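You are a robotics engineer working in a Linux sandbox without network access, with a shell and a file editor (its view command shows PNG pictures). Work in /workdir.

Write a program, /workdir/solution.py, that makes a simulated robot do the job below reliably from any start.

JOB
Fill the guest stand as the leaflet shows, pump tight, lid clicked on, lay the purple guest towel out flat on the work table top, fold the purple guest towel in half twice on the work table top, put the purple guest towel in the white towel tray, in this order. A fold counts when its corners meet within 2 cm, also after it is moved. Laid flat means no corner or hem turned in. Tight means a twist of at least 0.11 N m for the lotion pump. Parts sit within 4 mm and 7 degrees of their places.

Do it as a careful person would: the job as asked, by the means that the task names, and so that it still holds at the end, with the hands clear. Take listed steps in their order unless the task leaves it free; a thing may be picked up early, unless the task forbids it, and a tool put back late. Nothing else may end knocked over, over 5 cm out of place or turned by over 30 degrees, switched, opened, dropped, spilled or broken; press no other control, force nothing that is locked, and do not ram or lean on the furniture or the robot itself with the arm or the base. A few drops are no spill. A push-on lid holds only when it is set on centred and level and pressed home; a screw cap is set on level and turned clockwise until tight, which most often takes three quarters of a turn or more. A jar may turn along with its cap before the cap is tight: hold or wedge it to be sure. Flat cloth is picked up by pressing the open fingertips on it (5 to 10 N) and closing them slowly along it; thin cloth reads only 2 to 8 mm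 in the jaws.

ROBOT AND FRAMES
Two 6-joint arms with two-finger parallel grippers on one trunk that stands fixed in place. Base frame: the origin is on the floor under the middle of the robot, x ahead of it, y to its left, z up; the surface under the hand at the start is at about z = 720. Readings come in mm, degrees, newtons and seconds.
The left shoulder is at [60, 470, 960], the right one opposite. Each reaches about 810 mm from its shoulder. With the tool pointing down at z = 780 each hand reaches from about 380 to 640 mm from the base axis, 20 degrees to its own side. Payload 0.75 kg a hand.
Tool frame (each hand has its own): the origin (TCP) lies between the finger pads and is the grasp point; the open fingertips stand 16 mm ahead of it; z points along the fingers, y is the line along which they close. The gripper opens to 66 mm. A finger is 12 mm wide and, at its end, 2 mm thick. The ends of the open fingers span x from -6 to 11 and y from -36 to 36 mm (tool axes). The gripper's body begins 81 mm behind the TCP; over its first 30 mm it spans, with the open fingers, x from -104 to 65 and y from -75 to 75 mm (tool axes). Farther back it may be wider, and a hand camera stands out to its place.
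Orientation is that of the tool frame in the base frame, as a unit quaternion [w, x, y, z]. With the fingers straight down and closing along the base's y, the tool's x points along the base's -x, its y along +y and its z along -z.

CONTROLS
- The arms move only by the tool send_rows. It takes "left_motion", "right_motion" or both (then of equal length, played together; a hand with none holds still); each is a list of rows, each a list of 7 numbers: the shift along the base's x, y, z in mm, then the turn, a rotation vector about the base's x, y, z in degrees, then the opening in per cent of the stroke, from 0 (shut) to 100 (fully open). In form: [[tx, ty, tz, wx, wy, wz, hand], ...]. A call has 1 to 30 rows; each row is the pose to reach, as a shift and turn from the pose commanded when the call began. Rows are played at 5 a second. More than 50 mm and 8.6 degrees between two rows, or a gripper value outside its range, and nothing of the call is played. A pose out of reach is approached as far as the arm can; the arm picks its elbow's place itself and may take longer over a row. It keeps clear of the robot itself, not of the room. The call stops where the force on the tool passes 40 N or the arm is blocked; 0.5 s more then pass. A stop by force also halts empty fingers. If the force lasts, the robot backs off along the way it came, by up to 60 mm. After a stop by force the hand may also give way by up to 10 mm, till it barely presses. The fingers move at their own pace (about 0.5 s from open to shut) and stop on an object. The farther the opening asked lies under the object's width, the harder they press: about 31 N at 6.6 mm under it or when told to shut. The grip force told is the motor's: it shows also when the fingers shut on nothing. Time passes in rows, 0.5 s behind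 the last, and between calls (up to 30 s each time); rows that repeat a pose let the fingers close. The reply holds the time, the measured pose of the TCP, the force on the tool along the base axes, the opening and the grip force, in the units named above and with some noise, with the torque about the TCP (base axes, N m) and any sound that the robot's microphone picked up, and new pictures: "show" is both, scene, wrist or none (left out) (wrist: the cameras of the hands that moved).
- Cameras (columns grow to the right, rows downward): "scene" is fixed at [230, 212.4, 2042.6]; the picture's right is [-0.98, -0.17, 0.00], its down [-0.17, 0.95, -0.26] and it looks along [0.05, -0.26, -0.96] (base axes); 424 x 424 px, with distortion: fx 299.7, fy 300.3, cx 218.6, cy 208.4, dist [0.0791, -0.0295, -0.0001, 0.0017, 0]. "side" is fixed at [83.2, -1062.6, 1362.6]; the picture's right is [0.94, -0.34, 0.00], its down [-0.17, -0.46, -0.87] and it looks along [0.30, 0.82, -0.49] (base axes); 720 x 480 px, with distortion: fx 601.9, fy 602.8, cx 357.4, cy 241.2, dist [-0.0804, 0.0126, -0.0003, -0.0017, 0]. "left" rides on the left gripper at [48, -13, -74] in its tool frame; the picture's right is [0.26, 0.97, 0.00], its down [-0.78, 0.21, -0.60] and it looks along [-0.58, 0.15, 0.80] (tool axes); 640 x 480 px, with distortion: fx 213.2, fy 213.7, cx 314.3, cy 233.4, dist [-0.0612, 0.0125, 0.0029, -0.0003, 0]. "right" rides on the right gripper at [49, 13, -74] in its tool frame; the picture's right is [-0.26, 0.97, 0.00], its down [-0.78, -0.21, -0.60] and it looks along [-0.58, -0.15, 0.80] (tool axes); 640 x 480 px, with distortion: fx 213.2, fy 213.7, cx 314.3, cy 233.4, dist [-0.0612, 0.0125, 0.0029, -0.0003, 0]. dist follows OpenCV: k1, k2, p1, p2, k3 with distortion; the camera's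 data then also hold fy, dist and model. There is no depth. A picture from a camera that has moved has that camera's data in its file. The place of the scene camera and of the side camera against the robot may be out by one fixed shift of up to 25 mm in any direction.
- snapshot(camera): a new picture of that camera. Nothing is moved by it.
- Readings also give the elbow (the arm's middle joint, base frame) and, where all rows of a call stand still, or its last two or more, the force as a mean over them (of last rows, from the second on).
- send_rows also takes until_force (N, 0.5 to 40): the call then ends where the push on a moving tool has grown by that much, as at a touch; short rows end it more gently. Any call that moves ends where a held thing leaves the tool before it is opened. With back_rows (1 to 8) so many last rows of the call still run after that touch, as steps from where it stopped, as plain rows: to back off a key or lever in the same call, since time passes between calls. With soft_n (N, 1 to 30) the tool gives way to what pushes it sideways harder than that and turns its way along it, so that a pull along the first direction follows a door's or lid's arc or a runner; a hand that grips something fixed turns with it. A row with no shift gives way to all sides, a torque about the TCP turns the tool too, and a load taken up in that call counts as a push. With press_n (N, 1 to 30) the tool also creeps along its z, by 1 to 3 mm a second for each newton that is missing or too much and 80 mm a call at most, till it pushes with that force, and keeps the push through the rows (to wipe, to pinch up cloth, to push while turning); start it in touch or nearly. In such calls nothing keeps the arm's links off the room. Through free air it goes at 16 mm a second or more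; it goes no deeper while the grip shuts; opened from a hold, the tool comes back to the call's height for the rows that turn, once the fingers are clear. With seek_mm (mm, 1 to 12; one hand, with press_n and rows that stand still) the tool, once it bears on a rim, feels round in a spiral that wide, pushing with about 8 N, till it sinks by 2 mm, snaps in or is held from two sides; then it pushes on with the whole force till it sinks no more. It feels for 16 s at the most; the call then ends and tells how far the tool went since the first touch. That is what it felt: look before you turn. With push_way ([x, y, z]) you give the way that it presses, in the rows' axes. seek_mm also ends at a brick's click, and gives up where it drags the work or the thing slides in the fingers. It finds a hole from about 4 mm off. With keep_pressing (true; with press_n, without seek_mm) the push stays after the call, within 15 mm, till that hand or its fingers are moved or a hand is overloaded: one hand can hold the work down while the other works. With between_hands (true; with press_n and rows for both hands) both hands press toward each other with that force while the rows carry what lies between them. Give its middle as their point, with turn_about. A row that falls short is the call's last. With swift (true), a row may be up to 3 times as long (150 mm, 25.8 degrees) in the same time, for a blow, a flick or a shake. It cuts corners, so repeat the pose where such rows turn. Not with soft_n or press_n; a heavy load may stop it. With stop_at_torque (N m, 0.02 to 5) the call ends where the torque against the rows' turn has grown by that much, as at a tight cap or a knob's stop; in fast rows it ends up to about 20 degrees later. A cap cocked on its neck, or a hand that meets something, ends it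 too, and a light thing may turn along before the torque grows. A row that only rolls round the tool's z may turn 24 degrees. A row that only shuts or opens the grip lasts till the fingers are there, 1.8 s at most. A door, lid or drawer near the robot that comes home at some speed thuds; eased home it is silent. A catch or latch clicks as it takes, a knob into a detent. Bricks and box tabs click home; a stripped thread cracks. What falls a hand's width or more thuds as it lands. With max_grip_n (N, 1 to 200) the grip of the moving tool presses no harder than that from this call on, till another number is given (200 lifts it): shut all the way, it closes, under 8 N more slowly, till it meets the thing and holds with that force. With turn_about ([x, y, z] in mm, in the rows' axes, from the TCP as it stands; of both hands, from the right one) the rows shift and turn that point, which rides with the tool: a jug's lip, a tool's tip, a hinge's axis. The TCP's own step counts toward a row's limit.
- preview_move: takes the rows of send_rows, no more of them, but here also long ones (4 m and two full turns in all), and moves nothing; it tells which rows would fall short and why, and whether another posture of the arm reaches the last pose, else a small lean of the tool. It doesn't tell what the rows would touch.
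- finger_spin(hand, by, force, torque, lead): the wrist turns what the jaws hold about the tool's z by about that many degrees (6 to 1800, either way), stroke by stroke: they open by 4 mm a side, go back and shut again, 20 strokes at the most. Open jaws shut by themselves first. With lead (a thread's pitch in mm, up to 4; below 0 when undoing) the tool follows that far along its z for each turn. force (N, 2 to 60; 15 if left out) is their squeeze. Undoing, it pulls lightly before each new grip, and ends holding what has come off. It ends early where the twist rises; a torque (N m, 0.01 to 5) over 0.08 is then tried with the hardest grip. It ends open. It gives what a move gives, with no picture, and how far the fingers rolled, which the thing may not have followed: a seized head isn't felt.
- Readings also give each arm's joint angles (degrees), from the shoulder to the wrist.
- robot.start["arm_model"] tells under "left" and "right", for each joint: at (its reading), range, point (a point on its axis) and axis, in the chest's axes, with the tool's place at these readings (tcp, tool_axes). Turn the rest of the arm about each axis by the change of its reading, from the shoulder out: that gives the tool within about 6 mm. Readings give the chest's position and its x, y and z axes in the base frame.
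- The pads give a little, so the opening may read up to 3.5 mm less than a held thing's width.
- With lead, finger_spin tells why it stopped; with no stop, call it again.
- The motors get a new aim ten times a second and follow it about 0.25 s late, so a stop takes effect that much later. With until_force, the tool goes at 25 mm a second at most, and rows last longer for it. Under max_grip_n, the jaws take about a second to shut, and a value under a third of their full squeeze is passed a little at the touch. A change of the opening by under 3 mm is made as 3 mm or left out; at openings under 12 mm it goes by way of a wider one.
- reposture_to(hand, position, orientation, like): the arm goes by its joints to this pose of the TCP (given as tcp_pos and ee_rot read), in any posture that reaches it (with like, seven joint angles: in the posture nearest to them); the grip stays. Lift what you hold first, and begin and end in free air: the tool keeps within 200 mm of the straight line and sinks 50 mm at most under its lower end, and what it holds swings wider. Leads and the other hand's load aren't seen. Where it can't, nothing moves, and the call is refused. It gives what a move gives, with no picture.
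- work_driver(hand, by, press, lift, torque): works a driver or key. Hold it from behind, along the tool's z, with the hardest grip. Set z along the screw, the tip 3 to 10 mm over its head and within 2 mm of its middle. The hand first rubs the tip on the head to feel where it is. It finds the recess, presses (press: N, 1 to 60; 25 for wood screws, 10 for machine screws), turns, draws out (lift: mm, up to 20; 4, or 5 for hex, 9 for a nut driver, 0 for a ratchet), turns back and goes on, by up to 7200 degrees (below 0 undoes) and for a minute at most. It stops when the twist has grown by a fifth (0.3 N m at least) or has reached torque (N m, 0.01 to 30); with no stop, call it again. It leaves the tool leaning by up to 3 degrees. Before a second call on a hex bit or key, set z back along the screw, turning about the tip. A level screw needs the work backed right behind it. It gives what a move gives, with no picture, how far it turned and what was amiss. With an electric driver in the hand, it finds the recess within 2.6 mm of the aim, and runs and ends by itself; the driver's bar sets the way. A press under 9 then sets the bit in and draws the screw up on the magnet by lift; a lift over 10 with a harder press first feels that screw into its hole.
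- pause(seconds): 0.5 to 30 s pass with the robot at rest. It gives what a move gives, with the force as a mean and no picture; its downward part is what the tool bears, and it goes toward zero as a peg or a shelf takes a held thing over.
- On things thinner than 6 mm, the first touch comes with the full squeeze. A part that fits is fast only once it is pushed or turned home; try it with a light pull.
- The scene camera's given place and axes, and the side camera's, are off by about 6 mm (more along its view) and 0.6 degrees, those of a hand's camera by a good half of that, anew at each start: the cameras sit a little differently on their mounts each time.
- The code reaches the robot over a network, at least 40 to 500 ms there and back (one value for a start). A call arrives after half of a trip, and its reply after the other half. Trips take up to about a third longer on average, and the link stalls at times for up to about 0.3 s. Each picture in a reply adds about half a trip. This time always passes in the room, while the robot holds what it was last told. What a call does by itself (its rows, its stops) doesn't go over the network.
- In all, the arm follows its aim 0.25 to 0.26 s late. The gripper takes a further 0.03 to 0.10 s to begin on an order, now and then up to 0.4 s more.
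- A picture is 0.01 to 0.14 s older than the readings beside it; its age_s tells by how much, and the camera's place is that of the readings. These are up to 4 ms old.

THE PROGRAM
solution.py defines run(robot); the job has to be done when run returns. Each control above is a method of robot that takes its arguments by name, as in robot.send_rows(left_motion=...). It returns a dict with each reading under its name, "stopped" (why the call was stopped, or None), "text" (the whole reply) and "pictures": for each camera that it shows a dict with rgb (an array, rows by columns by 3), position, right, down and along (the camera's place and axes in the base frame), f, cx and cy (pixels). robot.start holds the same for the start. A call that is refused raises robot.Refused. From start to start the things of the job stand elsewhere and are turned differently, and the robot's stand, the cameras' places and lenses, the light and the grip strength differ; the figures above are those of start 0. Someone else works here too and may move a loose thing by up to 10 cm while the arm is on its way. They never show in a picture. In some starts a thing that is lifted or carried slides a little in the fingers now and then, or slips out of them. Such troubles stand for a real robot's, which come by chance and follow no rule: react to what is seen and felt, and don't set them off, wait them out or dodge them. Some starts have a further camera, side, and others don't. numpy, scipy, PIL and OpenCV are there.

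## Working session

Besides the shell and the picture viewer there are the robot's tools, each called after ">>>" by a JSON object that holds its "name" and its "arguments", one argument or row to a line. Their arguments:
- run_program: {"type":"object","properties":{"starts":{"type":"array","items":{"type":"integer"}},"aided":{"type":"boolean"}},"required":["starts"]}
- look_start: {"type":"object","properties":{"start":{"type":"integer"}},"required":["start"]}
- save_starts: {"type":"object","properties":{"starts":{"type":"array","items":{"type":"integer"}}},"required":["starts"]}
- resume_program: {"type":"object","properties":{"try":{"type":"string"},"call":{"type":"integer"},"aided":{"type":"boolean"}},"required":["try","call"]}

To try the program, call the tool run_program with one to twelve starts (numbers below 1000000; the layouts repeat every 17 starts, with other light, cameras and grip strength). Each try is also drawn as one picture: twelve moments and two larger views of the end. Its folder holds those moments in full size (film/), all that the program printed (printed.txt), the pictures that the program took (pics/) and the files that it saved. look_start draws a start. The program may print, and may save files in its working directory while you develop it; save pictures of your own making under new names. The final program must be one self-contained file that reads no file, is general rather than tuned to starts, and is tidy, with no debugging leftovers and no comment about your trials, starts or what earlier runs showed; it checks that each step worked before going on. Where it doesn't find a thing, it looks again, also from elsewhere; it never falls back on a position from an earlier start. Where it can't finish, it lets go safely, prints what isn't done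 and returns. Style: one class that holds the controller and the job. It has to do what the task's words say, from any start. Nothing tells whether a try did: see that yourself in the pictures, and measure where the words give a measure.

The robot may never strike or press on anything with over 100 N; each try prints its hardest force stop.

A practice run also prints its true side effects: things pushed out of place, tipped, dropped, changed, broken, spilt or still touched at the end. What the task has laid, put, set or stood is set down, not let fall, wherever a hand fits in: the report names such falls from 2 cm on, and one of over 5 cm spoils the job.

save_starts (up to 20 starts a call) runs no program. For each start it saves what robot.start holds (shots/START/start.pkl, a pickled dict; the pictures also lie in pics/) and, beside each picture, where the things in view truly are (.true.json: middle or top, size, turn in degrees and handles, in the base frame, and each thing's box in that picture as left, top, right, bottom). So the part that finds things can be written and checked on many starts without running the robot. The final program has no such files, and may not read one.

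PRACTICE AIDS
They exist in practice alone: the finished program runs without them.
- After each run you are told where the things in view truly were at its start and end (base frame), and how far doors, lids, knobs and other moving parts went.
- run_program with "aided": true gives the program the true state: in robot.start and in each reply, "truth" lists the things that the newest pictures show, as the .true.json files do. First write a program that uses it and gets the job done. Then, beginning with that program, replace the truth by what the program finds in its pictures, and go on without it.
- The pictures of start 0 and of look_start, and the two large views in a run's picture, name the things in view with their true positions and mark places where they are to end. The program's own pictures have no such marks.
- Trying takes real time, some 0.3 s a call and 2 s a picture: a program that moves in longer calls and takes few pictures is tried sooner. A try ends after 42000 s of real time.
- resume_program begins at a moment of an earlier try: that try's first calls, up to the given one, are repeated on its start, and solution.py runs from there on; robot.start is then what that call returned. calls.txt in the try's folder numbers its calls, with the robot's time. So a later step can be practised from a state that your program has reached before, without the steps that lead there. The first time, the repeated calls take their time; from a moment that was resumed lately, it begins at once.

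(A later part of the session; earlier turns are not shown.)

>>> {"name": "run_program", "arguments": {
  "starts": [17,19,20,21,23,25,27,28,30,31,32,33],
  "aided": true
}}

```text
start 17: the program ran to its end; ended at 1546 s after 625 calls; force stops 0; side effects: none; picture: runs/053_start17/film.png
truly, at the start (base frame, mm): guest stand middle [510.0, -390.0, 745.0], turned -90.0 degrees; round soap dish middle [369.0, -325.0, 739.0], turned -94.0 degrees; round rose soap middle [304.0, -321.0, 736.0], turned -94.0 degrees; tooth mug middle [365.0, -398.0, 763.0], turned -94.0 degrees; guest toothbrush middle [263.0, -408.0, 736.0], turned -4.0 degrees; lotion flask middle [301.0, -378.0, 763.0], turned -94.0 degrees; cotton wool pot middle [302.0, -439.0, 745.0], turned -94.0 degrees; lotion pump middle [351.0, -479.0, 759.0], turned -94.0 degrees; wooden pot lid middle [478.0, -442.0, 756.0], turned -90.0 degrees; purple guest towel middle [426.0, -70.0, 739.0], its own corners [[344.0, 19.0, 724.0], [419.0, -93.0, 723.0], [344.0, -180.0, 723.0], [556.0, -42.0, 723.0]], 30% lying open; work table top top [600.0, -38.0, 720.0], turned -90.0 degrees; guest towel tray top [456.0, 278.0, 725.0], turned -85.0 degrees; toiletries tray middle [317.0, -397.0, 745.0], turned -94.0 degrees; white towel tray middle [456.0, 278.0, 735.0], turned -85.0 degrees
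truly, at the end (base frame, mm): guest stand middle [510.0, -390.0, 745.0], turned -90.0 degrees; round soap dish middle [475.0, -349.0, 744.0], turned -93.0 degrees; round rose soap middle [476.0, -348.0, 760.0], turned -103.0 degrees; tooth mug middle [538.0, -392.0, 768.0], turned -95.0 degrees; guest toothbrush middle [546.0, -469.0, 807.0], turned -91.0 degrees; lotion flask middle [541.0, -320.0, 768.0], turned 130.0 degrees; cotton wool pot middle [479.0, -441.0, 750.0], turned -60.0 degrees; lotion pump middle [536.0, -320.0, 796.0], turned -92.0 degrees; wooden pot lid middle [479.0, -441.0, 774.0], turned 29.0 degrees; purple guest towel middle [358.0, -59.0, 724.0], its own corners [[264.0, -225.0, 733.0], [285.0, 124.0, 738.0], [499.0, 106.0, 723.0], [473.0, -247.0, 723.0]], 88% lying open; work table top top [600.0, -38.0, 720.0], turned -90.0 degrees; guest towel tray top [456.0, 278.0, 725.0], turned -85.0 degrees; white towel tray middle [456.0, 278.0, 735.0], turned -85.0 degrees; toiletries tray middle [317.0, -397.0, 745.0], turned -94.0 degrees
a corner of the towel could not be taken
the right arm was stopped: the way is out of reach
a corner of the towel could not be taken
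a corner of the towel could not be taken
a corner of the towel could not be taken
a corner of the towel could not be taken
a corner of the towel could not be taken
the left arm was stopped: the way is out of reach
CAPPED

start 19: the program ran to its end; ended at 578 s after 213 calls; force stops 0; side effects: none; picture: runs/053_start19/film.png
truly, at the start (base frame, mm): guest stand middle [510.0, -440.0, 745.0], turned -90.0 degrees; round soap dish middle [373.0, -388.0, 739.0], turned -94.0 degrees; round rose soap middle [308.0, -383.0, 736.0], turned -94.0 degrees; tooth mug middle [369.0, -460.0, 763.0], turned -94.0 degrees; guest toothbrush middle [267.0, -470.0, 736.0], turned -4.0 degrees; lotion flask middle [305.0, -440.0, 763.0], turned -94.0 degrees; cotton wool pot middle [306.0, -501.0, 745.0], turned -94.0 degrees; lotion pump middle [354.0, -542.0, 759.0], turned -94.0 degrees; wooden pot lid middle [478.0, -492.0, 756.0], turned -90.0 degrees; purple guest towel middle [426.0, -120.0, 739.0], its own corners [[344.0, -31.0, 724.0], [419.0, -143.0, 723.0], [344.0, -230.0, 723.0], [556.0, -92.0, 723.0]], 30% lying open; work table top top [600.0, -88.0, 720.0], turned -90.0 degrees; guest towel tray top [414.0, 245.0, 725.0], turned -58.0 degrees; toiletries tray middle [321.0, -459.0, 745.0], turned -94.0 degrees; white towel tray middle [414.0, 245.0, 735.0], turned -58.0 degrees
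truly, at the end (base frame, mm): guest stand middle [510.0, -440.0, 745.0], turned -90.0 degrees; round soap dish middle [373.0, -388.0, 739.0], turned -94.0 degrees; round rose soap middle [308.0, -383.0, 736.0], turned -94.0 degrees; tooth mug middle [539.0, -443.0, 768.0], turned -100.0 degrees; guest toothbrush middle [267.0, -470.0, 736.0], turned -4.0 degrees; lotion flask middle [540.0, -371.0, 768.0], turned -79.0 degrees; cotton wool pot middle [306.0, -501.0, 745.0], turned -94.0 degrees; lotion pump middle [585.0, -260.0, 735.0], turned -30.0 degrees; wooden pot lid middle [478.0, -492.0, 756.0], turned -90.0 degrees; purple guest towel middle [413.0, 229.0, 737.0], its own corners [[357.0, 151.0, 748.0], [380.0, 125.0, 731.0], [378.0, 129.0, 736.0], [374.0, 125.0, 748.0]], 26% lying open; work table top top [600.0, -88.0, 720.0], turned -90.0 degrees; guest towel tray top [414.0, 245.0, 725.0], turned -58.0 degrees; white towel tray middle [414.0, 245.0, 735.0], turned -58.0 degrees; toiletries tray middle [321.0, -459.0, 745.0], turned -94.0 degrees
the mug slipped; trying again
the pump slipped; trying again
CRASH error("OpenCV(4.12.0) /io/opencv/modules/imgproc/src/imgwarp.cpp:1703: error: (-215:Assertion failed) !_map1.empty() in function 'remap'\n")

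start 20: the program ran to its end; ended at 1800 s after 723 calls; force stops 0; side effects: none; picture: runs/053_start20/film.png
truly, at the start (base frame, mm): guest stand middle [510.0, -340.0, 745.0], turned -90.0 degrees; round soap dish middle [367.0, -277.0, 739.0], turned -89.0 degrees; round rose soap middle [302.0, -278.0, 736.0], turned -89.0 degrees; tooth mug middle [369.0, -350.0, 763.0], turned -89.0 degrees; guest toothbrush middle [268.0, -369.0, 736.0], turned 1.0 degrees; lotion flask middle [304.0, -335.0, 763.0], turned -89.0 degrees; cotton wool pot middle [310.0, -396.0, 745.0], turned -89.0 degrees; lotion pump middle [362.0, -432.0, 759.0], turned -89.0 degrees; wooden pot lid middle [478.0, -392.0, 756.0], turned -90.0 degrees; purple guest towel middle [426.0, -20.0, 739.0], its own corners [[344.0, 69.0, 724.0], [419.0, -43.0, 723.0], [344.0, -130.0, 723.0], [556.0, 8.0, 723.0]], 30% lying open; work table top top [600.0, 12.0, 720.0], turned -90.0 degrees; guest towel tray top [449.0, 334.0, 725.0], turned -99.0 degrees; toiletries tray middle [321.0, -353.0, 745.0], turned -89.0 degrees; white towel tray middle [449.0, 334.0, 735.0], turned -99.0 degrees
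truly, at the end (base frame, mm): guest stand middle [510.0, -340.0, 745.0], turned -90.0 degrees; round soap dish middle [476.0, -297.0, 744.0], turned -79.0 degrees; round rose soap middle [476.0, -297.0, 760.0], turned -101.0 degrees; tooth mug middle [539.0, -342.0, 768.0], turned -89.0 degrees; guest toothbrush middle [546.0, -417.0, 807.0], turned -90.0 degrees; lotion flask middle [539.0, -269.0, 768.0], turned -38.0 degrees; cotton wool pot middle [478.0, -392.0, 750.0], turned 26.0 degrees; lotion pump middle [533.0, -269.0, 795.0], turned -90.0 degrees; wooden pot lid middle [478.0, -392.0, 774.0], turned 42.0 degrees; purple guest towel middle [617.0, 39.0, 730.0], its own corners [[589.0, -180.0, 723.0], [602.0, 138.0, 722.0], [673.0, 148.0, 760.0], [727.0, -49.0, 723.0]], 45% lying open; work table top top [600.0, 12.0, 720.0], turned -90.0 degrees; guest towel tray top [449.0, 334.0, 725.0], turned -99.0 degrees; white towel tray middle [449.0, 334.0, 735.0], turned -99.0 degrees; toiletries tray middle [322.0, -353.0, 745.0], turned -89.0 degrees; guest stand leaflet middle [865.0, -203.0, 853.0], turned -96.0 degrees
the dish would not go into its place; trying again
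a corner of the towel could not be taken
an arm was stopped: the way is out of reach
the right arm was stopped: the way is out of reach
the right arm was stopped: the way is out of reach
the right arm was stopped: the way is out of reach
the right arm was stopped: the way is out of reach
an arm was stopped: the way is out of reach
a corner of the towel could not be taken
CAPPED

start 21: the program ran to its end; ended at 1426 s after 566 calls; force stops 0; side effects: none; picture: runs/053_start21/film.png
truly, at the start (base frame, mm): guest stand middle [460.0, -390.0, 745.0], turned -90.0 degrees; round soap dish middle [309.0, -333.0, 739.0], turned -85.0 degrees; round rose soap middle [244.0, -338.0, 736.0], turned -85.0 degrees; tooth mug middle [316.0, -406.0, 763.0], turned -85.0 degrees; guest toothbrush middle [217.0, -432.0, 736.0], turned 5.0 degrees; lotion flask middle [250.0, -395.0, 763.0], turned -85.0 degrees; cotton wool pot middle [260.0, -455.0, 745.0], turned -85.0 degrees; lotion pump middle [314.0, -488.0, 759.0], turned -85.0 degrees; wooden pot lid middle [428.0, -442.0, 756.0], turned -90.0 degrees; purple guest towel middle [376.0, -70.0, 739.0], its own corners [[294.0, 19.0, 724.0], [369.0, -93.0, 723.0], [294.0, -180.0, 723.0], [506.0, -42.0, 723.0]], 30% lying open; work table top top [550.0, -38.0, 720.0], turned -90.0 degrees; guest towel tray top [352.0, 260.0, 725.0], turned -85.0 degrees; toiletries tray middle [268.0, -412.0, 745.0], turned -85.0 degrees; white towel tray middle [352.0, 260.0, 735.0], turned -85.0 degrees
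truly, at the end (base frame, mm): guest stand middle [460.0, -390.0, 745.0], turned -90.0 degrees; round soap dish middle [426.0, -349.0, 744.0], turned -82.0 degrees; round rose soap middle [425.0, -347.0, 760.0], turned -75.0 degrees; tooth mug middle [488.0, -393.0, 768.0], turned -85.0 degrees; guest toothbrush middle [496.0, -469.0, 807.0], turned -89.0 degrees; lotion flask middle [490.0, -319.0, 768.0], turned 168.0 degrees; cotton wool pot middle [429.0, -443.0, 750.0], turned -120.0 degrees; lotion pump middle [484.0, -319.0, 796.0], turned -90.0 degrees; wooden pot lid middle [429.0, -443.0, 774.0], turned 61.0 degrees; purple guest towel middle [370.0, 254.0, 737.0], its own corners [[334.0, 153.0, 737.0], [334.0, 153.0, 743.0], [298.0, 193.0, 741.0], [328.0, 152.0, 733.0]], 29% lying open; work table top top [550.0, -38.0, 720.0], turned -90.0 degrees; guest towel tray top [352.0, 260.0, 725.0], turned -85.0 degrees; white towel tray middle [352.0, 260.0, 735.0], turned -85.0 degrees; toiletries tray middle [268.0, -412.0, 745.0], turned -85.0 degrees
the right arm was stopped: the way is out of reach; trying again
a corner of the towel could not be taken
the first fold came out crooked; trying again
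the folded towel could not be taken
the folded towel could not be taken
the folded towel could not be taken
the towel's layers have shifted; trying again
the folded towel could not be taken
the towel's layers have shifted; trying again
the folded towel could not be taken
the towel's layers have shifted; trying again
the folded towel could not be taken
Given up: the towel's layers have shifted. Not done: put the towel in its tray.

start 23: the program ran to its end; ended at 1078 s after 421 calls; force stops 0; side effects: none; picture: runs/053_start23/film.png
truly, at the start (base frame, mm): guest stand middle [560.0, -390.0, 745.0], turned -90.0 degrees; round soap dish middle [416.0, -316.0, 739.0], turned -89.0 degrees; round rose soap middle [351.0, -317.0, 736.0], turned -89.0 degrees; tooth mug middle [419.0, -389.0, 763.0], turned -89.0 degrees; guest toothbrush middle [318.0, -409.0, 736.0], turned 1.0 degrees; lotion flask middle [354.0, -374.0, 763.0], turned -89.0 degrees; cotton wool pot middle [360.0, -435.0, 745.0], turned -89.0 degrees; lotion pump middle [412.0, -471.0, 759.0], turned -89.0 degrees; wooden pot lid middle [528.0, -442.0, 756.0], turned -90.0 degrees; purple guest towel middle [476.0, -70.0, 739.0], its own corners [[394.0, 19.0, 724.0], [469.0, -93.0, 723.0], [394.0, -180.0, 723.0], [606.0, -42.0, 723.0]], 30% lying open; work table top top [650.0, -38.0, 720.0], turned -90.0 degrees; guest towel tray top [455.0, 297.0, 725.0], turned -102.0 degrees; toiletries tray middle [371.0, -392.0, 745.0], turned -89.0 degrees; white towel tray middle [455.0, 297.0, 735.0], turned -102.0 degrees
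truly, at the end (base frame, mm): guest stand middle [559.0, -390.0, 745.0], turned -90.0 degrees; round soap dish middle [526.0, -348.0, 744.0], turned -89.0 degrees; round rose soap middle [526.0, -348.0, 760.0], turned -99.0 degrees; tooth mug middle [588.0, -393.0, 768.0], turned -89.0 degrees; guest toothbrush middle [595.0, -469.0, 807.0], turned -90.0 degrees; lotion flask middle [589.0, -319.0, 768.0], turned -123.0 degrees; cotton wool pot middle [528.0, -442.0, 750.0], turned -58.0 degrees; lotion pump middle [584.0, -319.0, 795.0], turned -93.0 degrees; wooden pot lid middle [528.0, -442.0, 774.0], turned 48.0 degrees; purple guest towel middle [448.0, 302.0, 738.0], its own corners [[361.0, 249.0, 734.0], [361.0, 230.0, 737.0], [355.0, 244.0, 745.0], [364.0, 244.0, 730.0]], 27% lying open; work table top top [650.0, -38.0, 720.0], turned -90.0 degrees; guest towel tray top [455.0, 298.0, 725.0], turned -102.0 degrees; toiletries tray middle [371.0, -392.0, 745.0], turned -89.0 degrees; white towel tray middle [455.0, 298.0, 735.0], turned -102.0 degrees

start 25: the program ran to its end; ended at 1610 s after 629 calls; force stops 1, the hardest at 45 N; side effects: guest towel purple is still touched; picture: runs/053_start25/film.png
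truly, at the start (base frame, mm): guest stand middle [510.0, -390.0, 745.0], turned -90.0 degrees; round soap dish middle [375.0, -315.0, 739.0], turned -90.0 degrees; round rose soap middle [310.0, -315.0, 736.0], turned -90.0 degrees; tooth mug middle [376.0, -388.0, 763.0], turned -90.0 degrees; guest toothbrush middle [275.0, -406.0, 736.0], turned 0.0 degrees; lotion flask middle [311.0, -372.0, 763.0], turned -90.0 degrees; cotton wool pot middle [316.0, -433.0, 745.0], turned -90.0 degrees; lotion pump middle [368.0, -470.0, 759.0], turned -90.0 degrees; wooden pot lid middle [478.0, -442.0, 756.0], turned -90.0 degrees; purple guest towel middle [426.0, -70.0, 739.0], its own corners [[344.0, 19.0, 724.0], [419.0, -93.0, 723.0], [344.0, -180.0, 723.0], [556.0, -42.0, 723.0]], 30% lying open; work table top top [600.0, -38.0, 720.0], turned -90.0 degrees; guest towel tray top [421.0, 283.0, 725.0], turned -73.0 degrees; toiletries tray middle [328.0, -390.0, 745.0], turned -90.0 degrees; white towel tray middle [421.0, 283.0, 735.0], turned -73.0 degrees
truly, at the end (base frame, mm): guest stand middle [509.0, -390.0, 745.0], turned -91.0 degrees; round soap dish middle [475.0, -348.0, 744.0], turned -89.0 degrees; round rose soap middle [472.0, -349.0, 760.0], turned -100.0 degrees; tooth mug middle [538.0, -393.0, 768.0], turned -91.0 degrees; guest toothbrush middle [543.0, -467.0, 807.0], turned -91.0 degrees; lotion flask middle [539.0, -320.0, 768.0], turned 120.0 degrees; cotton wool pot middle [477.0, -441.0, 750.0], turned -52.0 degrees; lotion pump middle [533.0, -320.0, 795.0], turned -94.0 degrees; wooden pot lid middle [477.0, -441.0, 774.0], turned 43.0 degrees; purple guest towel middle [406.0, -51.0, 732.0], its own corners [[368.0, -112.0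, 723.0], [491.0, 69.0, 723.0], [486.0, -78.0, 723.0], [343.0, -237.0, 723.0]], 47% lying open; work table top top [600.0, -38.0, 720.0], turned -90.0 degrees; guest towel tray top [421.0, 283.0, 725.0], turned -73.0 degrees; white towel tray middle [421.0, 283.0, 735.0], turned -73.0 degrees; toiletries tray middle [328.0, -390.0, 745.0], turned -90.0 degrees; guest stand leaflet middle [853.0, -234.0, 853.0], turned -83.0 degrees
the second fold came out crooked; trying again
the towel slipped
an arm was stopped: the way is out of reach
an arm was stopped: the way is out of reach
a corner of the towel could not be taken
CAPPED

start 27: the program ran to its end; ended at 1122 s after 429 calls; force stops 0; side effects: none; picture: runs/053_start27/film.png
truly, at the start (base frame, mm): guest stand middle [589.0, -392.0, 745.0], turned -87.0 degrees; round soap dish middle [425.0, -315.0, 739.0], turned -90.0 degrees; round rose soap middle [360.0, -315.0, 736.0], turned -90.0 degrees; tooth mug middle [426.0, -388.0, 763.0], turned -90.0 degrees; guest toothbrush middle [325.0, -406.0, 736.0], turned 0.0 degrees; lotion flask middle [361.0, -372.0, 763.0], turned -90.0 degrees; cotton wool pot middle [366.0, -433.0, 745.0], turned -90.0 degrees; lotion pump middle [418.0, -470.0, 759.0], turned -90.0 degrees; wooden pot lid middle [559.0, -445.0, 756.0], turned -87.0 degrees; purple guest towel middle [476.0, -70.0, 739.0], its own corners [[394.0, 19.0, 724.0], [469.0, -93.0, 723.0], [394.0, -180.0, 723.0], [606.0, -42.0, 723.0]], 30% lying open; work table top top [650.0, -38.0, 720.0], turned -90.0 degrees; guest towel tray top [466.0, 252.0, 725.0], turned -73.0 degrees; toiletries tray middle [378.0, -390.0, 745.0], turned -90.0 degrees; white towel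 tray middle [466.0, 252.0, 735.0], turned -73.0 degrees
truly, at the end (base frame, mm): guest stand middle [587.0, -392.0, 745.0], turned -86.0 degrees; round soap dish middle [550.0, -351.0, 744.0], turned -87.0 degrees; round rose soap middle [549.0, -351.0, 760.0], turned -85.0 degrees; tooth mug middle [615.0, -394.0, 768.0], turned -89.0 degrees; guest toothbrush middle [628.0, -466.0, 807.0], turned -87.0 degrees; lotion flask middle [613.0, -319.0, 768.0], turned 82.0 degrees; cotton wool pot middle [559.0, -445.0, 750.0], turned -45.0 degrees; lotion pump middle [608.0, -320.0, 795.0], turned -85.0 degrees; wooden pot lid middle [559.0, -445.0, 774.0], turned 34.0 degrees; purple guest towel middle [477.0, 256.0, 738.0], its own corners [[422.0, 154.0, 729.0], [407.0, 187.0, 753.0], [417.0, 177.0, 739.0], [434.0, 156.0, 740.0]], 27% lying open; work table top top [650.0, -38.0, 720.0], turned -90.0 degrees; guest towel tray top [466.0, 251.0, 725.0], turned -73.0 degrees; toiletries tray middle [378.0, -390.0, 745.0], turned -90.0 degrees; white towel tray middle [466.0, 251.0, 735.0], turned -73.0 degrees

start 28: the program ran to its end; ended at 1282 s after 532 calls; force stops 2, the hardest at 47 N; side effects: none; picture: runs/053_start28/film.png
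truly, at the start (base frame, mm): guest stand middle [460.0, -390.0, 745.0], turned -90.0 degrees; round soap dish middle [325.0, -315.0, 739.0], turned -90.0 degrees; round rose soap middle [260.0, -315.0, 736.0], turned -90.0 degrees; tooth mug middle [326.0, -388.0, 763.0], turned -90.0 degrees; guest toothbrush middle [225.0, -405.0, 736.0], turned 0.0 degrees; lotion flask middle [261.0, -372.0, 763.0], turned -90.0 degrees; cotton wool pot middle [266.0, -433.0, 745.0], turned -90.0 degrees; lotion pump middle [318.0, -470.0, 759.0], turned -90.0 degrees; wooden pot lid middle [428.0, -442.0, 756.0], turned -90.0 degrees; purple guest towel middle [376.0, -70.0, 739.0], its own corners [[294.0, 19.0, 724.0], [369.0, -93.0, 723.0], [294.0, -180.0, 723.0], [506.0, -42.0, 723.0]], 30% lying open; work table top top [550.0, -38.0, 720.0], turned -90.0 degrees; guest towel tray top [408.0, 295.0, 725.0], turned -93.0 degrees; toiletries tray middle [278.0, -390.0, 745.0], turned -90.0 degrees; white towel tray middle [408.0, 295.0, 735.0], turned -93.0 degrees; damp guest towel middle [403.0, -822.0, 775.0], its own corners [[494.0, -791.0, 763.0], [394.0, -736.0, 763.0], [245.0, -914.0, 763.0], [499.0, -928.0, 764.0]], 49% lying open
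truly, at the end (base frame, mm): guest stand middle [460.0, -390.0, 745.0], turned -90.0 degrees; round soap dish middle [427.0, -347.0, 744.0], turned -90.0 degrees; round rose soap middle [425.0, -348.0, 760.0], turned -100.0 degrees; tooth mug middle [489.0, -394.0, 768.0], turned -90.0 degrees; guest toothbrush middle [496.0, -467.0, 807.0], turned -90.0 degrees; lotion flask middle [491.0, -321.0, 768.0], turned -146.0 degrees; cotton wool pot middle [427.0, -441.0, 750.0], turned -177.0 degrees; lotion pump middle [486.0, -320.0, 796.0], turned -98.0 degrees; wooden pot lid middle [427.0, -441.0, 774.0], turned 46.0 degrees; purple guest towel middle [463.0, 145.0, 745.0], its own corners [[402.0, 99.0, 753.0], [398.0, 82.0, 741.0], [390.0, 85.0, 729.0], [404.0, 93.0, 760.0]], 21% lying open; work table top top [550.0, -38.0, 720.0], turned -90.0 degrees; guest towel tray top [424.0, 122.0, 725.0], turned -91.0 degrees; toiletries tray middle [279.0, -390.0, 745.0], turned -90.0 degrees; white towel tray middle [424.0, 122.0, 735.0], turned -91.0 degrees
the folded towel could not be taken
the towel's layers have shifted; trying again
the folded towel could not be taken
the folded towel could not be taken
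the towel's layers have shifted; trying again
the folded towel could not be taken
the towel's layers have shifted; trying again
the folded towel could not be taken
Given up: the left arm was stopped: the way is out of reach. Not done: put the towel in its tray.

start 30: the program ran to its end; ended at 1324 s after 500 calls; force stops 4, the hardest at 51 N; side effects: none; picture: runs/053_start30/film.png
truly, at the start (base frame, mm): guest stand middle [460.0, -490.0, 745.0], turned -90.0 degrees; round soap dish middle [325.0, -415.0, 739.0], turned -90.0 degrees; round rose soap middle [260.0, -415.0, 736.0], turned -90.0 degrees; tooth mug middle [326.0, -488.0, 763.0], turned -90.0 degrees; guest toothbrush middle [225.0, -506.0, 736.0], turned 0.0 degrees; lotion flask middle [261.0, -472.0, 763.0], turned -90.0 degrees; cotton wool pot middle [266.0, -533.0, 745.0], turned -90.0 degrees; lotion pump middle [318.0, -570.0, 759.0], turned -90.0 degrees; wooden pot lid middle [428.0, -542.0, 756.0], turned -90.0 degrees; purple guest towel middle [376.0, -170.0, 739.0], its own corners [[294.0, -81.0, 724.0], [369.0, -193.0, 723.0], [294.0, -280.0, 723.0], [506.0, -142.0, 723.0]], 30% lying open; work table top top [550.0, -138.0, 720.0], turned -90.0 degrees; guest towel tray top [363.0, 159.0, 725.0], turned -92.0 degrees; toiletries tray middle [278.0, -490.0, 745.0], turned -90.0 degrees; white towel tray middle [363.0, 159.0, 735.0], turned -92.0 degrees
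truly, at the end (base frame, mm): guest stand middle [458.0, -490.0, 745.0], turned -89.0 degrees; round soap dish middle [501.0, -197.0, 734.0], turned -102.0 degrees; round rose soap middle [380.0, -440.0, 748.0], turned 148.0 degrees; tooth mug middle [487.0, -493.0, 768.0], turned -89.0 degrees; guest toothbrush middle [496.0, -567.0, 807.0], turned -89.0 degrees; lotion flask middle [486.0, -419.0, 768.0], turned 167.0 degrees; cotton wool pot middle [428.0, -544.0, 750.0], turned 149.0 degrees; lotion pump middle [481.0, -419.0, 795.0], turned -90.0 degrees; wooden pot lid middle [428.0, -544.0, 774.0], turned 48.0 degrees; purple guest towel middle [353.0, 147.0, 737.0], its own corners [[275.0, 59.0, 729.0], [272.0, 89.0, 732.0], [291.0, 76.0, 742.0], [291.0, 62.0, 740.0]], 28% lying open; work table top top [550.0, -138.0, 720.0], turned -90.0 degrees; guest towel tray top [363.0, 159.0, 725.0], turned -92.0 degrees; toiletries tray middle [278.0, -491.0, 745.0], turned -90.0 degrees; white towel tray middle [363.0, 159.0, 735.0], turned -92.0 degrees
a corner of the towel could not be taken
a corner of the towel could not be taken

start 31: the program ran to its end; ended at 1685 s after 647 calls; force stops 1, the hardest at 43 N; side effects: guest towel purple is still touched; picture: runs/053_start31/film.png
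truly, at the start (base frame, mm): guest stand middle [510.0, -390.0, 745.0], turned -90.0 degrees; round soap dish middle [363.0, -325.0, 739.0], turned -87.0 degrees; round rose soap middle [298.0, -328.0, 736.0], turned -87.0 degrees; tooth mug middle [368.0, -398.0, 763.0], turned -87.0 degrees; guest toothbrush middle [268.0, -420.0, 736.0], turned 3.0 degrees; lotion flask middle [302.0, -385.0, 763.0], turned -87.0 degrees; cotton wool pot middle [310.0, -446.0, 745.0], turned -87.0 degrees; lotion pump middle [364.0, -480.0, 759.0], turned -87.0 degrees; wooden pot lid middle [478.0, -442.0, 756.0], turned -90.0 degrees; purple guest towel middle [426.0, -70.0, 739.0], its own corners [[344.0, 19.0, 724.0], [419.0, -93.0, 723.0], [344.0, -180.0, 723.0], [556.0, -42.0, 723.0]], 30% lying open; work table top top [600.0, -38.0, 720.0], turned -90.0 degrees; guest towel tray top [429.0, 293.0, 725.0], turned -103.0 degrees; toiletries tray middle [320.0, -402.0, 745.0], turned -87.0 degrees; white towel tray middle [429.0, 293.0, 735.0], turned -103.0 degrees
truly, at the end (base frame, mm): guest stand middle [509.0, -390.0, 745.0], turned -90.0 degrees; round soap dish middle [475.0, -348.0, 744.0], turned -81.0 degrees; round rose soap middle [475.0, -347.0, 760.0], turned -87.0 degrees; tooth mug middle [539.0, -392.0, 768.0], turned -87.0 degrees; guest toothbrush middle [544.0, -467.0, 807.0], turned -91.0 degrees; lotion flask middle [539.0, -320.0, 768.0], turned -134.0 degrees; cotton wool pot middle [478.0, -442.0, 750.0], turned 150.0 degrees; lotion pump middle [534.0, -319.0, 796.0], turned -92.0 degrees; wooden pot lid middle [478.0, -442.0, 774.0], turned 46.0 degrees; purple guest towel middle [308.0, -50.0, 731.0], its own corners [[447.0, -32.0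, 723.0], [334.0, -187.0, 723.0], [270.0, 14.0, 723.0], [242.0, 141.0, 746.0]], 42% lying open; work table top top [600.0, -38.0, 720.0], turned -90.0 degrees; guest towel tray top [429.0, 293.0, 725.0], turned -103.0 degrees; white towel tray middle [429.0, 293.0, 735.0], turned -103.0 degrees; toiletries tray middle [320.0, -402.0, 745.0], turned -87.0 degrees; guest stand leaflet middle [861.0, -251.0, 853.0], turned -97.0 degrees
the dish has tipped in the fingers; trying again
the towel slipped
a corner of the towel could not be taken
a corner of the towel could not be taken
a corner of the towel could not be taken
the second fold came out crooked; trying again
an arm was stopped: the way is out of reach
an arm was stopped: the way is out of reach
CAPPED

start 32: the program ran to its end; ended at 978 s after 437 calls; force stops 0; side effects: none; picture: runs/053_start32/film.png
truly, at the start (base frame, mm): guest stand middle [460.0, -390.0, 745.0], turned -90.0 degrees; round soap dish middle [326.0, -322.0, 739.0], turned -91.0 degrees; round rose soap middle [261.0, -321.0, 736.0], turned -91.0 degrees; tooth mug middle [325.0, -395.0, 763.0], turned -91.0 degrees; guest toothbrush middle [224.0, -411.0, 736.0], turned -1.0 degrees; lotion flask middle [261.0, -378.0, 763.0], turned -91.0 degrees; cotton wool pot middle [264.0, -439.0, 745.0], turned -91.0 degrees; lotion pump middle [315.0, -477.0, 759.0], turned -91.0 degrees; wooden pot lid middle [428.0, -442.0, 756.0], turned -90.0 degrees; purple guest towel middle [376.0, -70.0, 739.0], its own corners [[294.0, 19.0, 724.0], [369.0, -93.0, 723.0], [294.0, -180.0, 723.0], [506.0, -42.0, 723.0]], 30% lying open; work table top top [550.0, -38.0, 720.0], turned -90.0 degrees; guest towel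 tray top [389.0, 272.0, 725.0], turned -73.0 degrees; toiletries tray middle [277.0, -397.0, 745.0], turned -91.0 degrees; white towel tray middle [389.0, 272.0, 735.0], turned -73.0 degrees
truly, at the end (base frame, mm): guest stand middle [459.0, -390.0, 745.0], turned -90.0 degrees; round soap dish middle [426.0, -348.0, 744.0], turned -92.0 degrees; round rose soap middle [426.0, -349.0, 760.0], turned -101.0 degrees; tooth mug middle [487.0, -393.0, 768.0], turned -91.0 degrees; guest toothbrush middle [496.0, -467.0, 807.0], turned -91.0 degrees; lotion flask middle [490.0, -319.0, 768.0], turned -124.0 degrees; cotton wool pot middle [428.0, -442.0, 750.0], turned 53.0 degrees; lotion pump middle [484.0, -319.0, 795.0], turned -92.0 degrees; wooden pot lid middle [428.0, -442.0, 774.0], turned 63.0 degrees; purple guest towel middle [390.0, 260.0, 737.0], its own corners [[341.0, 171.0, 740.0], [351.0, 155.0, 736.0], [351.0, 156.0, 728.0], [338.0, 177.0, 753.0]], 27% lying open; work table top top [550.0, -38.0, 720.0], turned -90.0 degrees; guest towel tray top [389.0, 272.0, 725.0], turned -73.0 degrees; toiletries tray middle [277.0, -397.0, 745.0], turned -91.0 degrees; white towel tray middle [389.0, 272.0, 735.0], turned -73.0 degrees
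a corner of the towel could not be taken

start 33: the program ran to its end; ended at 1826 s after 716 calls; force stops 9, the hardest at 48 N; side effects: guest towel purple is still touched; picture: runs/053_start33/film.png
truly, at the start (base frame, mm): guest stand middle [560.0, -340.0, 745.0], turned -90.0 degrees; round soap dish middle [425.0, -265.0, 739.0], turned -90.0 degrees; round rose soap middle [360.0, -265.0, 736.0], turned -90.0 degrees; tooth mug middle [426.0, -338.0, 763.0], turned -90.0 degrees; guest toothbrush middle [325.0, -356.0, 736.0], turned 0.0 degrees; lotion flask middle [361.0, -322.0, 763.0], turned -90.0 degrees; cotton wool pot middle [366.0, -383.0, 745.0], turned -90.0 degrees; lotion pump middle [418.0, -420.0, 759.0], turned -90.0 degrees; wooden pot lid middle [528.0, -392.0, 756.0], turned -90.0 degrees; purple guest towel middle [476.0, -20.0, 739.0], its own corners [[394.0, 69.0, 724.0], [469.0, -43.0, 723.0], [394.0, -130.0, 723.0], [606.0, 8.0, 723.0]], 30% lying open; work table top top [650.0, 12.0, 720.0], turned -90.0 degrees; guest towel tray top [482.0, 339.0, 725.0], turned -86.0 degrees; toiletries tray middle [378.0, -340.0, 745.0], turned -90.0 degrees; white towel tray middle [482.0, 339.0, 735.0], turned -86.0 degrees
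truly, at the end (base frame, mm): guest stand middle [559.0, -341.0, 745.0], turned -89.0 degrees; round soap dish middle [525.0, -299.0, 744.0], turned -79.0 degrees; round rose soap middle [528.0, -298.0, 760.0], turned -90.0 degrees; tooth mug middle [588.0, -343.0, 768.0], turned -87.0 degrees; guest toothbrush middle [597.0, -417.0, 807.0], turned -92.0 degrees; lotion flask middle [587.0, -271.0, 768.0], turned -70.0 degrees; cotton wool pot middle [529.0, -394.0, 750.0], turned 140.0 degrees; lotion pump middle [582.0, -271.0, 795.0], turned -89.0 degrees; wooden pot lid middle [529.0, -394.0, 774.0], turned 38.0 degrees; purple guest towel middle [398.0, -24.0, 726.0], its own corners [[540.0, 136.0, 723.0], [502.0, -213.0, 730.0], [315.0, -148.0, 732.0], [292.0, 154.0, 744.0]], 84% lying open; work table top top [650.0, 12.0, 720.0], turned -90.0 degrees; guest towel tray top [482.0, 339.0, 725.0], turned -86.0 degrees; toiletries tray middle [378.0, -340.0, 745.0], turned -90.0 degrees; white towel tray middle [482.0, 339.0, 735.0], turned -86.0 degrees
the dish would not go into its place; trying again
the right arm was stopped: the way is out of reach
the right arm was stopped: the way is out of reach
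the right arm was stopped: the way is out of reach
a corner of the towel could not be taken
the right arm was stopped: the way is out of reach
the right arm was stopped: the way is out of reach
the right arm was stopped: the way is out of reach
CAPPED
```

```bash
cd /workdir/dev && python ss.py 053 | cut -c1-900
```

```text
start17 | things(0)0 | mug(3)7 -1! | flask(19)34 -2! | pump(31)60 -3!t | pump(61)116 Htttttt HttT | nozzle(94)188 H | lid(105)210 | toothbrush(116)230 0! | bristles(148)300 G | pot(160)329 -3! | dish(176)358 1! | lid(191)385 2 STOP206:it sank and bears again, or  P14snap AGAIN0.94 | soap(210)420 0! | towel(223)445
    STAND [mug [28 -2 10] yaw -95, flask [31 70 10] yaw 130, pot [-31 -51 10] yaw -60, dish [-35 41 10] yaw -93, soap [-34 42 29] yaw -103, pump [26 70 43] yaw -92, lid [-31 -51 42] yaw 29, brush [ 36 -79 10] yaw -91]
start19 | things(0)0 | mug(4)11 NOTE the mug slipped 12 -1! | flask(32)71 -2! | pump(51)113 NOTE the pump slipped 58 STOP142:the held thing left the tool NOTE deep [ 0.6 14.6] NOTE aside [0. 0.] 7.6 NOTE h 121 NOTE short 4 NOTE stowed [185.4 151.8] [100.  110.9 720. ]
start20 | things(0)0 | mug(2)6 -2! | flask(18)36 7 -2! | pump(43)87 -0!t | pump(66)141 Htttttt Httttt HttTT | nozzle(120)260 H H | lid(146)316 | toothbrush(156)338 2! | bristles(191)423 G | pot(207)465 4! | dish(228)508 3! 5 6 5 NOTE the dish would not go into its place 264 -1! | lid(288)623 2 STOP306:it sank and bears again, or  P14snap | soap(309)665 -1! | towel(324)696
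    STAND [mug [29 -2 10] yaw -89, flask [29 71 10] yaw -38, pot [-32 -52 10] yaw 26, dish [-34 43 10] yaw -79, soap [-34 43 29] yaw -101, pump [23 71 43] yaw -90, lid [-32 -52 42] yaw 42, brush [ 36 -77 10] yaw -90]
start21 | things(0)0 | mug(2)6 -2! | flask(19)37 -1! | pump(37)72 -1!t | pump(64)131 Htttttt Httttt HttttT | nozzle(115)247 H | lid(128)278 | toothbrush(139)301 -1! | bristles(166)372 G | pot(177)401 STOP182:the arm would meet the robot NOTE the right arm was stopped: the way is out of reach 183 1! | dish(210)476 0! | lid(223)502 2 STOP236:it sank and bears again, or  P14snap | soap(239)536 0! | towel(258)570
    STAND [mug [28 -3 10] yaw -85, flask [30 71 10] yaw 168, pot [-31 -53 10] yaw -120, dish [-34 41 10] yaw -82, soap [-35 43 29] yaw -75, pump [24 71 43] yaw -90, lid [-31 -53 42] yaw 61, brush [ 36 -79 10] yaw -89]
start23 | things(0)0 | mug(3)8 -1! | flask(17)38 9 -2! | pump(37)81 -3!t | pump(62)141 Htttttt HtttTT | nozzle(95)223 H | lid(108)253 | toothbrush(120)278 -0! | bristles(153)359 G | pot(169)398 -0! | dish(183)429 1! | lid(198)460 2 STOP210:it sank and bears again, or  P14snap | soap(213)495 0! | towel(230)530
    STAND [mug [29 -3 10] yaw -89, flask [30 71 10] yaw -123, pot [-31 -52 10] yaw -58, dish [-33 42 10] yaw -89, soap [-33 42 29] yaw -99, pump [25 71 43] yaw -93, lid [-31 -52 42] yaw 48, brush [ 36 -79 10] yaw -90]
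start25 | things(0)0 | mug(3)8 -1! | flask(16)33 -0! | pump(31)63 0!t | pump(58)119 Htttttt HttTT | nozzle(91)194 H | lid(101)217 | toothbrush(113)240 -0! | bristles(147)316 G G | pot(173)376 1! | dish(190)408 1! | lid(204)435 4 STOP216:it sank and bears again, or  P14snap AGAIN0.99 | soap(220)476 1! | towel(237)506
    STAND [mug [29 -2 10] yaw -91, flask [29 71 10] yaw 120, pot [-31 -52 10] yaw -52, dish [-35 41 10] yaw -89, soap [-38 40 29] yaw -100, pump [23 70 43] yaw -94, lid [-31 -52 42] yaw 43, brush [ 35 -76 10] yaw -91]
start27 | things(0)0 | mug(3)8 -0! | flask(21)45 -4! | pump(36)80 -2!t | pump(68)156 Httttt Htttt HtTtT | nozzle(119)290 H | lid(131)317 STOP136:the force on the tool change | toothbrush(144)345 2! | bristles(181)442 STOP187:the force on the tool change G | pot(205)503 -0! | dish(222)541 1! | lid(240)579 1 STOP254:it sank and bears again, or  P14snap | soap(257)619 -0! AGAIN0.45 | towel(272)655
    STAND [mug [28 -4 10] yaw -89, flask [31 71 10] yaw 82, pot [-32 -51 10] yaw -45, dish [-34 43 10] yaw -87, soap [-35 44 29] yaw -85, pump [26 70 43] yaw -85, lid [-32 -51 42] yaw 34, brush [ 36 -77 10] yaw -87]
start28 | things(0)0 | mug(5)14 -2! | flask(21)44 8 -2! | pump(43)86 -1!t | pump(65)140 Htttttt Httttt HT | nozzle(115)252 H | lid(125)267 | toothbrush(139)293 4! 0! | bristles(174)373 G | pot(188)406 0! | dish(207)444 0! | lid(223)474 STOP228:the force on the tool change 2 STOP238:it sank and bears again, or  P14snap AGAIN0.91 | soap(242)514 0! | towel(259)546
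    STAND [mug [29 -4 10] yaw -90, flask [31 69 10] yaw -146, pot [-33 -51 10] yaw -177, dish [-33 43 10] yaw -90, soap [-35 42 29] yaw -100, pump [26 70 43] yaw -98, lid [-33 -51 42] yaw 46, brush [ 36 -77 10] yaw -90]
start30 | things(0)0 | mug(4)10 -1! | flask(20)42 -1! | pump(37)77 -0!t | pump(65)139 Htttttt Httttt HttTT | nozzle(120)262 H H | lid(143)314 | toothbrush(153)335 1! | bristles(185)411 G | pot(197)442 -1! | dish(214)478 2! | lid(231)510 3 STOP243:it sank and bears again, or  P14snap | soap(246)544 1! AGAIN0.09 | towel(265)592
    STAND [mug [29 -4 10] yaw -89, flask [29 71 10] yaw 167, pot [-31 -53 10] yaw 149, dish [ 5 20 122] tilt 59 yaw -94, soap [-77 51 -1] tilt 55 yaw 148, pump [24 71 43] yaw -90, lid [-31 -53 42] yaw 48, brush [ 37 -78 10] yaw -89]
start31 | things(0)0 | mug(2)6 -2! | flask(17)35 -1! | pump(33)69 -2!t | pump(59)128 Htttttt HttttT | nozzle(96)214 H | lid(106)235 | toothbrush(117)258 -2! | bristles(147)332 G | pot(162)368 6 7 5 5 2! | dish(199)438 3! NOTE the dish has tipped in the fingers 215 -1! | lid(237)513 2 STOP249:it sank and bears again, or  P14snap AGAIN0.91 | soap(253)549 -0! | towel(271)584
    STAND [mug [30 -2 10] yaw -87, flask [30 70 10] yaw -134, pot [-31 -52 10] yaw 150, dish [-34 42 10] yaw -81, soap [-34 43 29] yaw -87, pump [25 71 43] yaw -92, lid [-31 -52 42] yaw 46, brush [ 35 -77 10] yaw -91]
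start32 | things(0)0 | mug(2)6 -1! | flask(22)39 0! | pump(35)68 -2!t | pump(61)123 Htttttt Httttt HT | nozzle(113)236 H | lid(122)250 | toothbrush(132)270 -1! | bristles(165)342 G | pot(178)373 5 6 5 5 7 3! | dish(230)465 0! | lid(245)495 2 STOP259:it sank and bears again, or  P14snap | soap(262)531 -1! | towel(277)560
    STAND [mug [28 -3 10] yaw -91, flask [31 71 10] yaw -124, pot [-31 -52 10] yaw 53, dish [-33 42 10] yaw -92, soap [-33 41 29] yaw -101, pump [25 71 43] yaw -92, lid [-31 -52 42] yaw 63, brush [ 37 -77 10] yaw -91]
start33 | things(0)0 | mug(2)6 0! | flask(20)40 1! | pump(41)80 -0!t | pump(69)142 Htttttt H Httttt HttTT | nozzle(129)278 H H | lid(150)326 | toothbrush(162)350 2! | bristles(200)441 G | pot(217)481 -1! | dish(236)519 7 5 1! 8 NOTE the dish would not go into its place 274 0! | lid(298)636 9 STOP312:it sank and bears again, or  P14snap | soap(315)687 -1! AGAIN0.84 | towel(335)724
    STAND [mug [29 -3 10] yaw -87, flask [29 70 10] yaw -70, pot [-31 -52 10] yaw 140, dish [-33 43 10] yaw -79, soap [-30 44 29] yaw -90, pump [24 70 43] yaw -89, lid [-31 -52 42] yaw 38, brush [ 37 -77 10] yaw -92]
```

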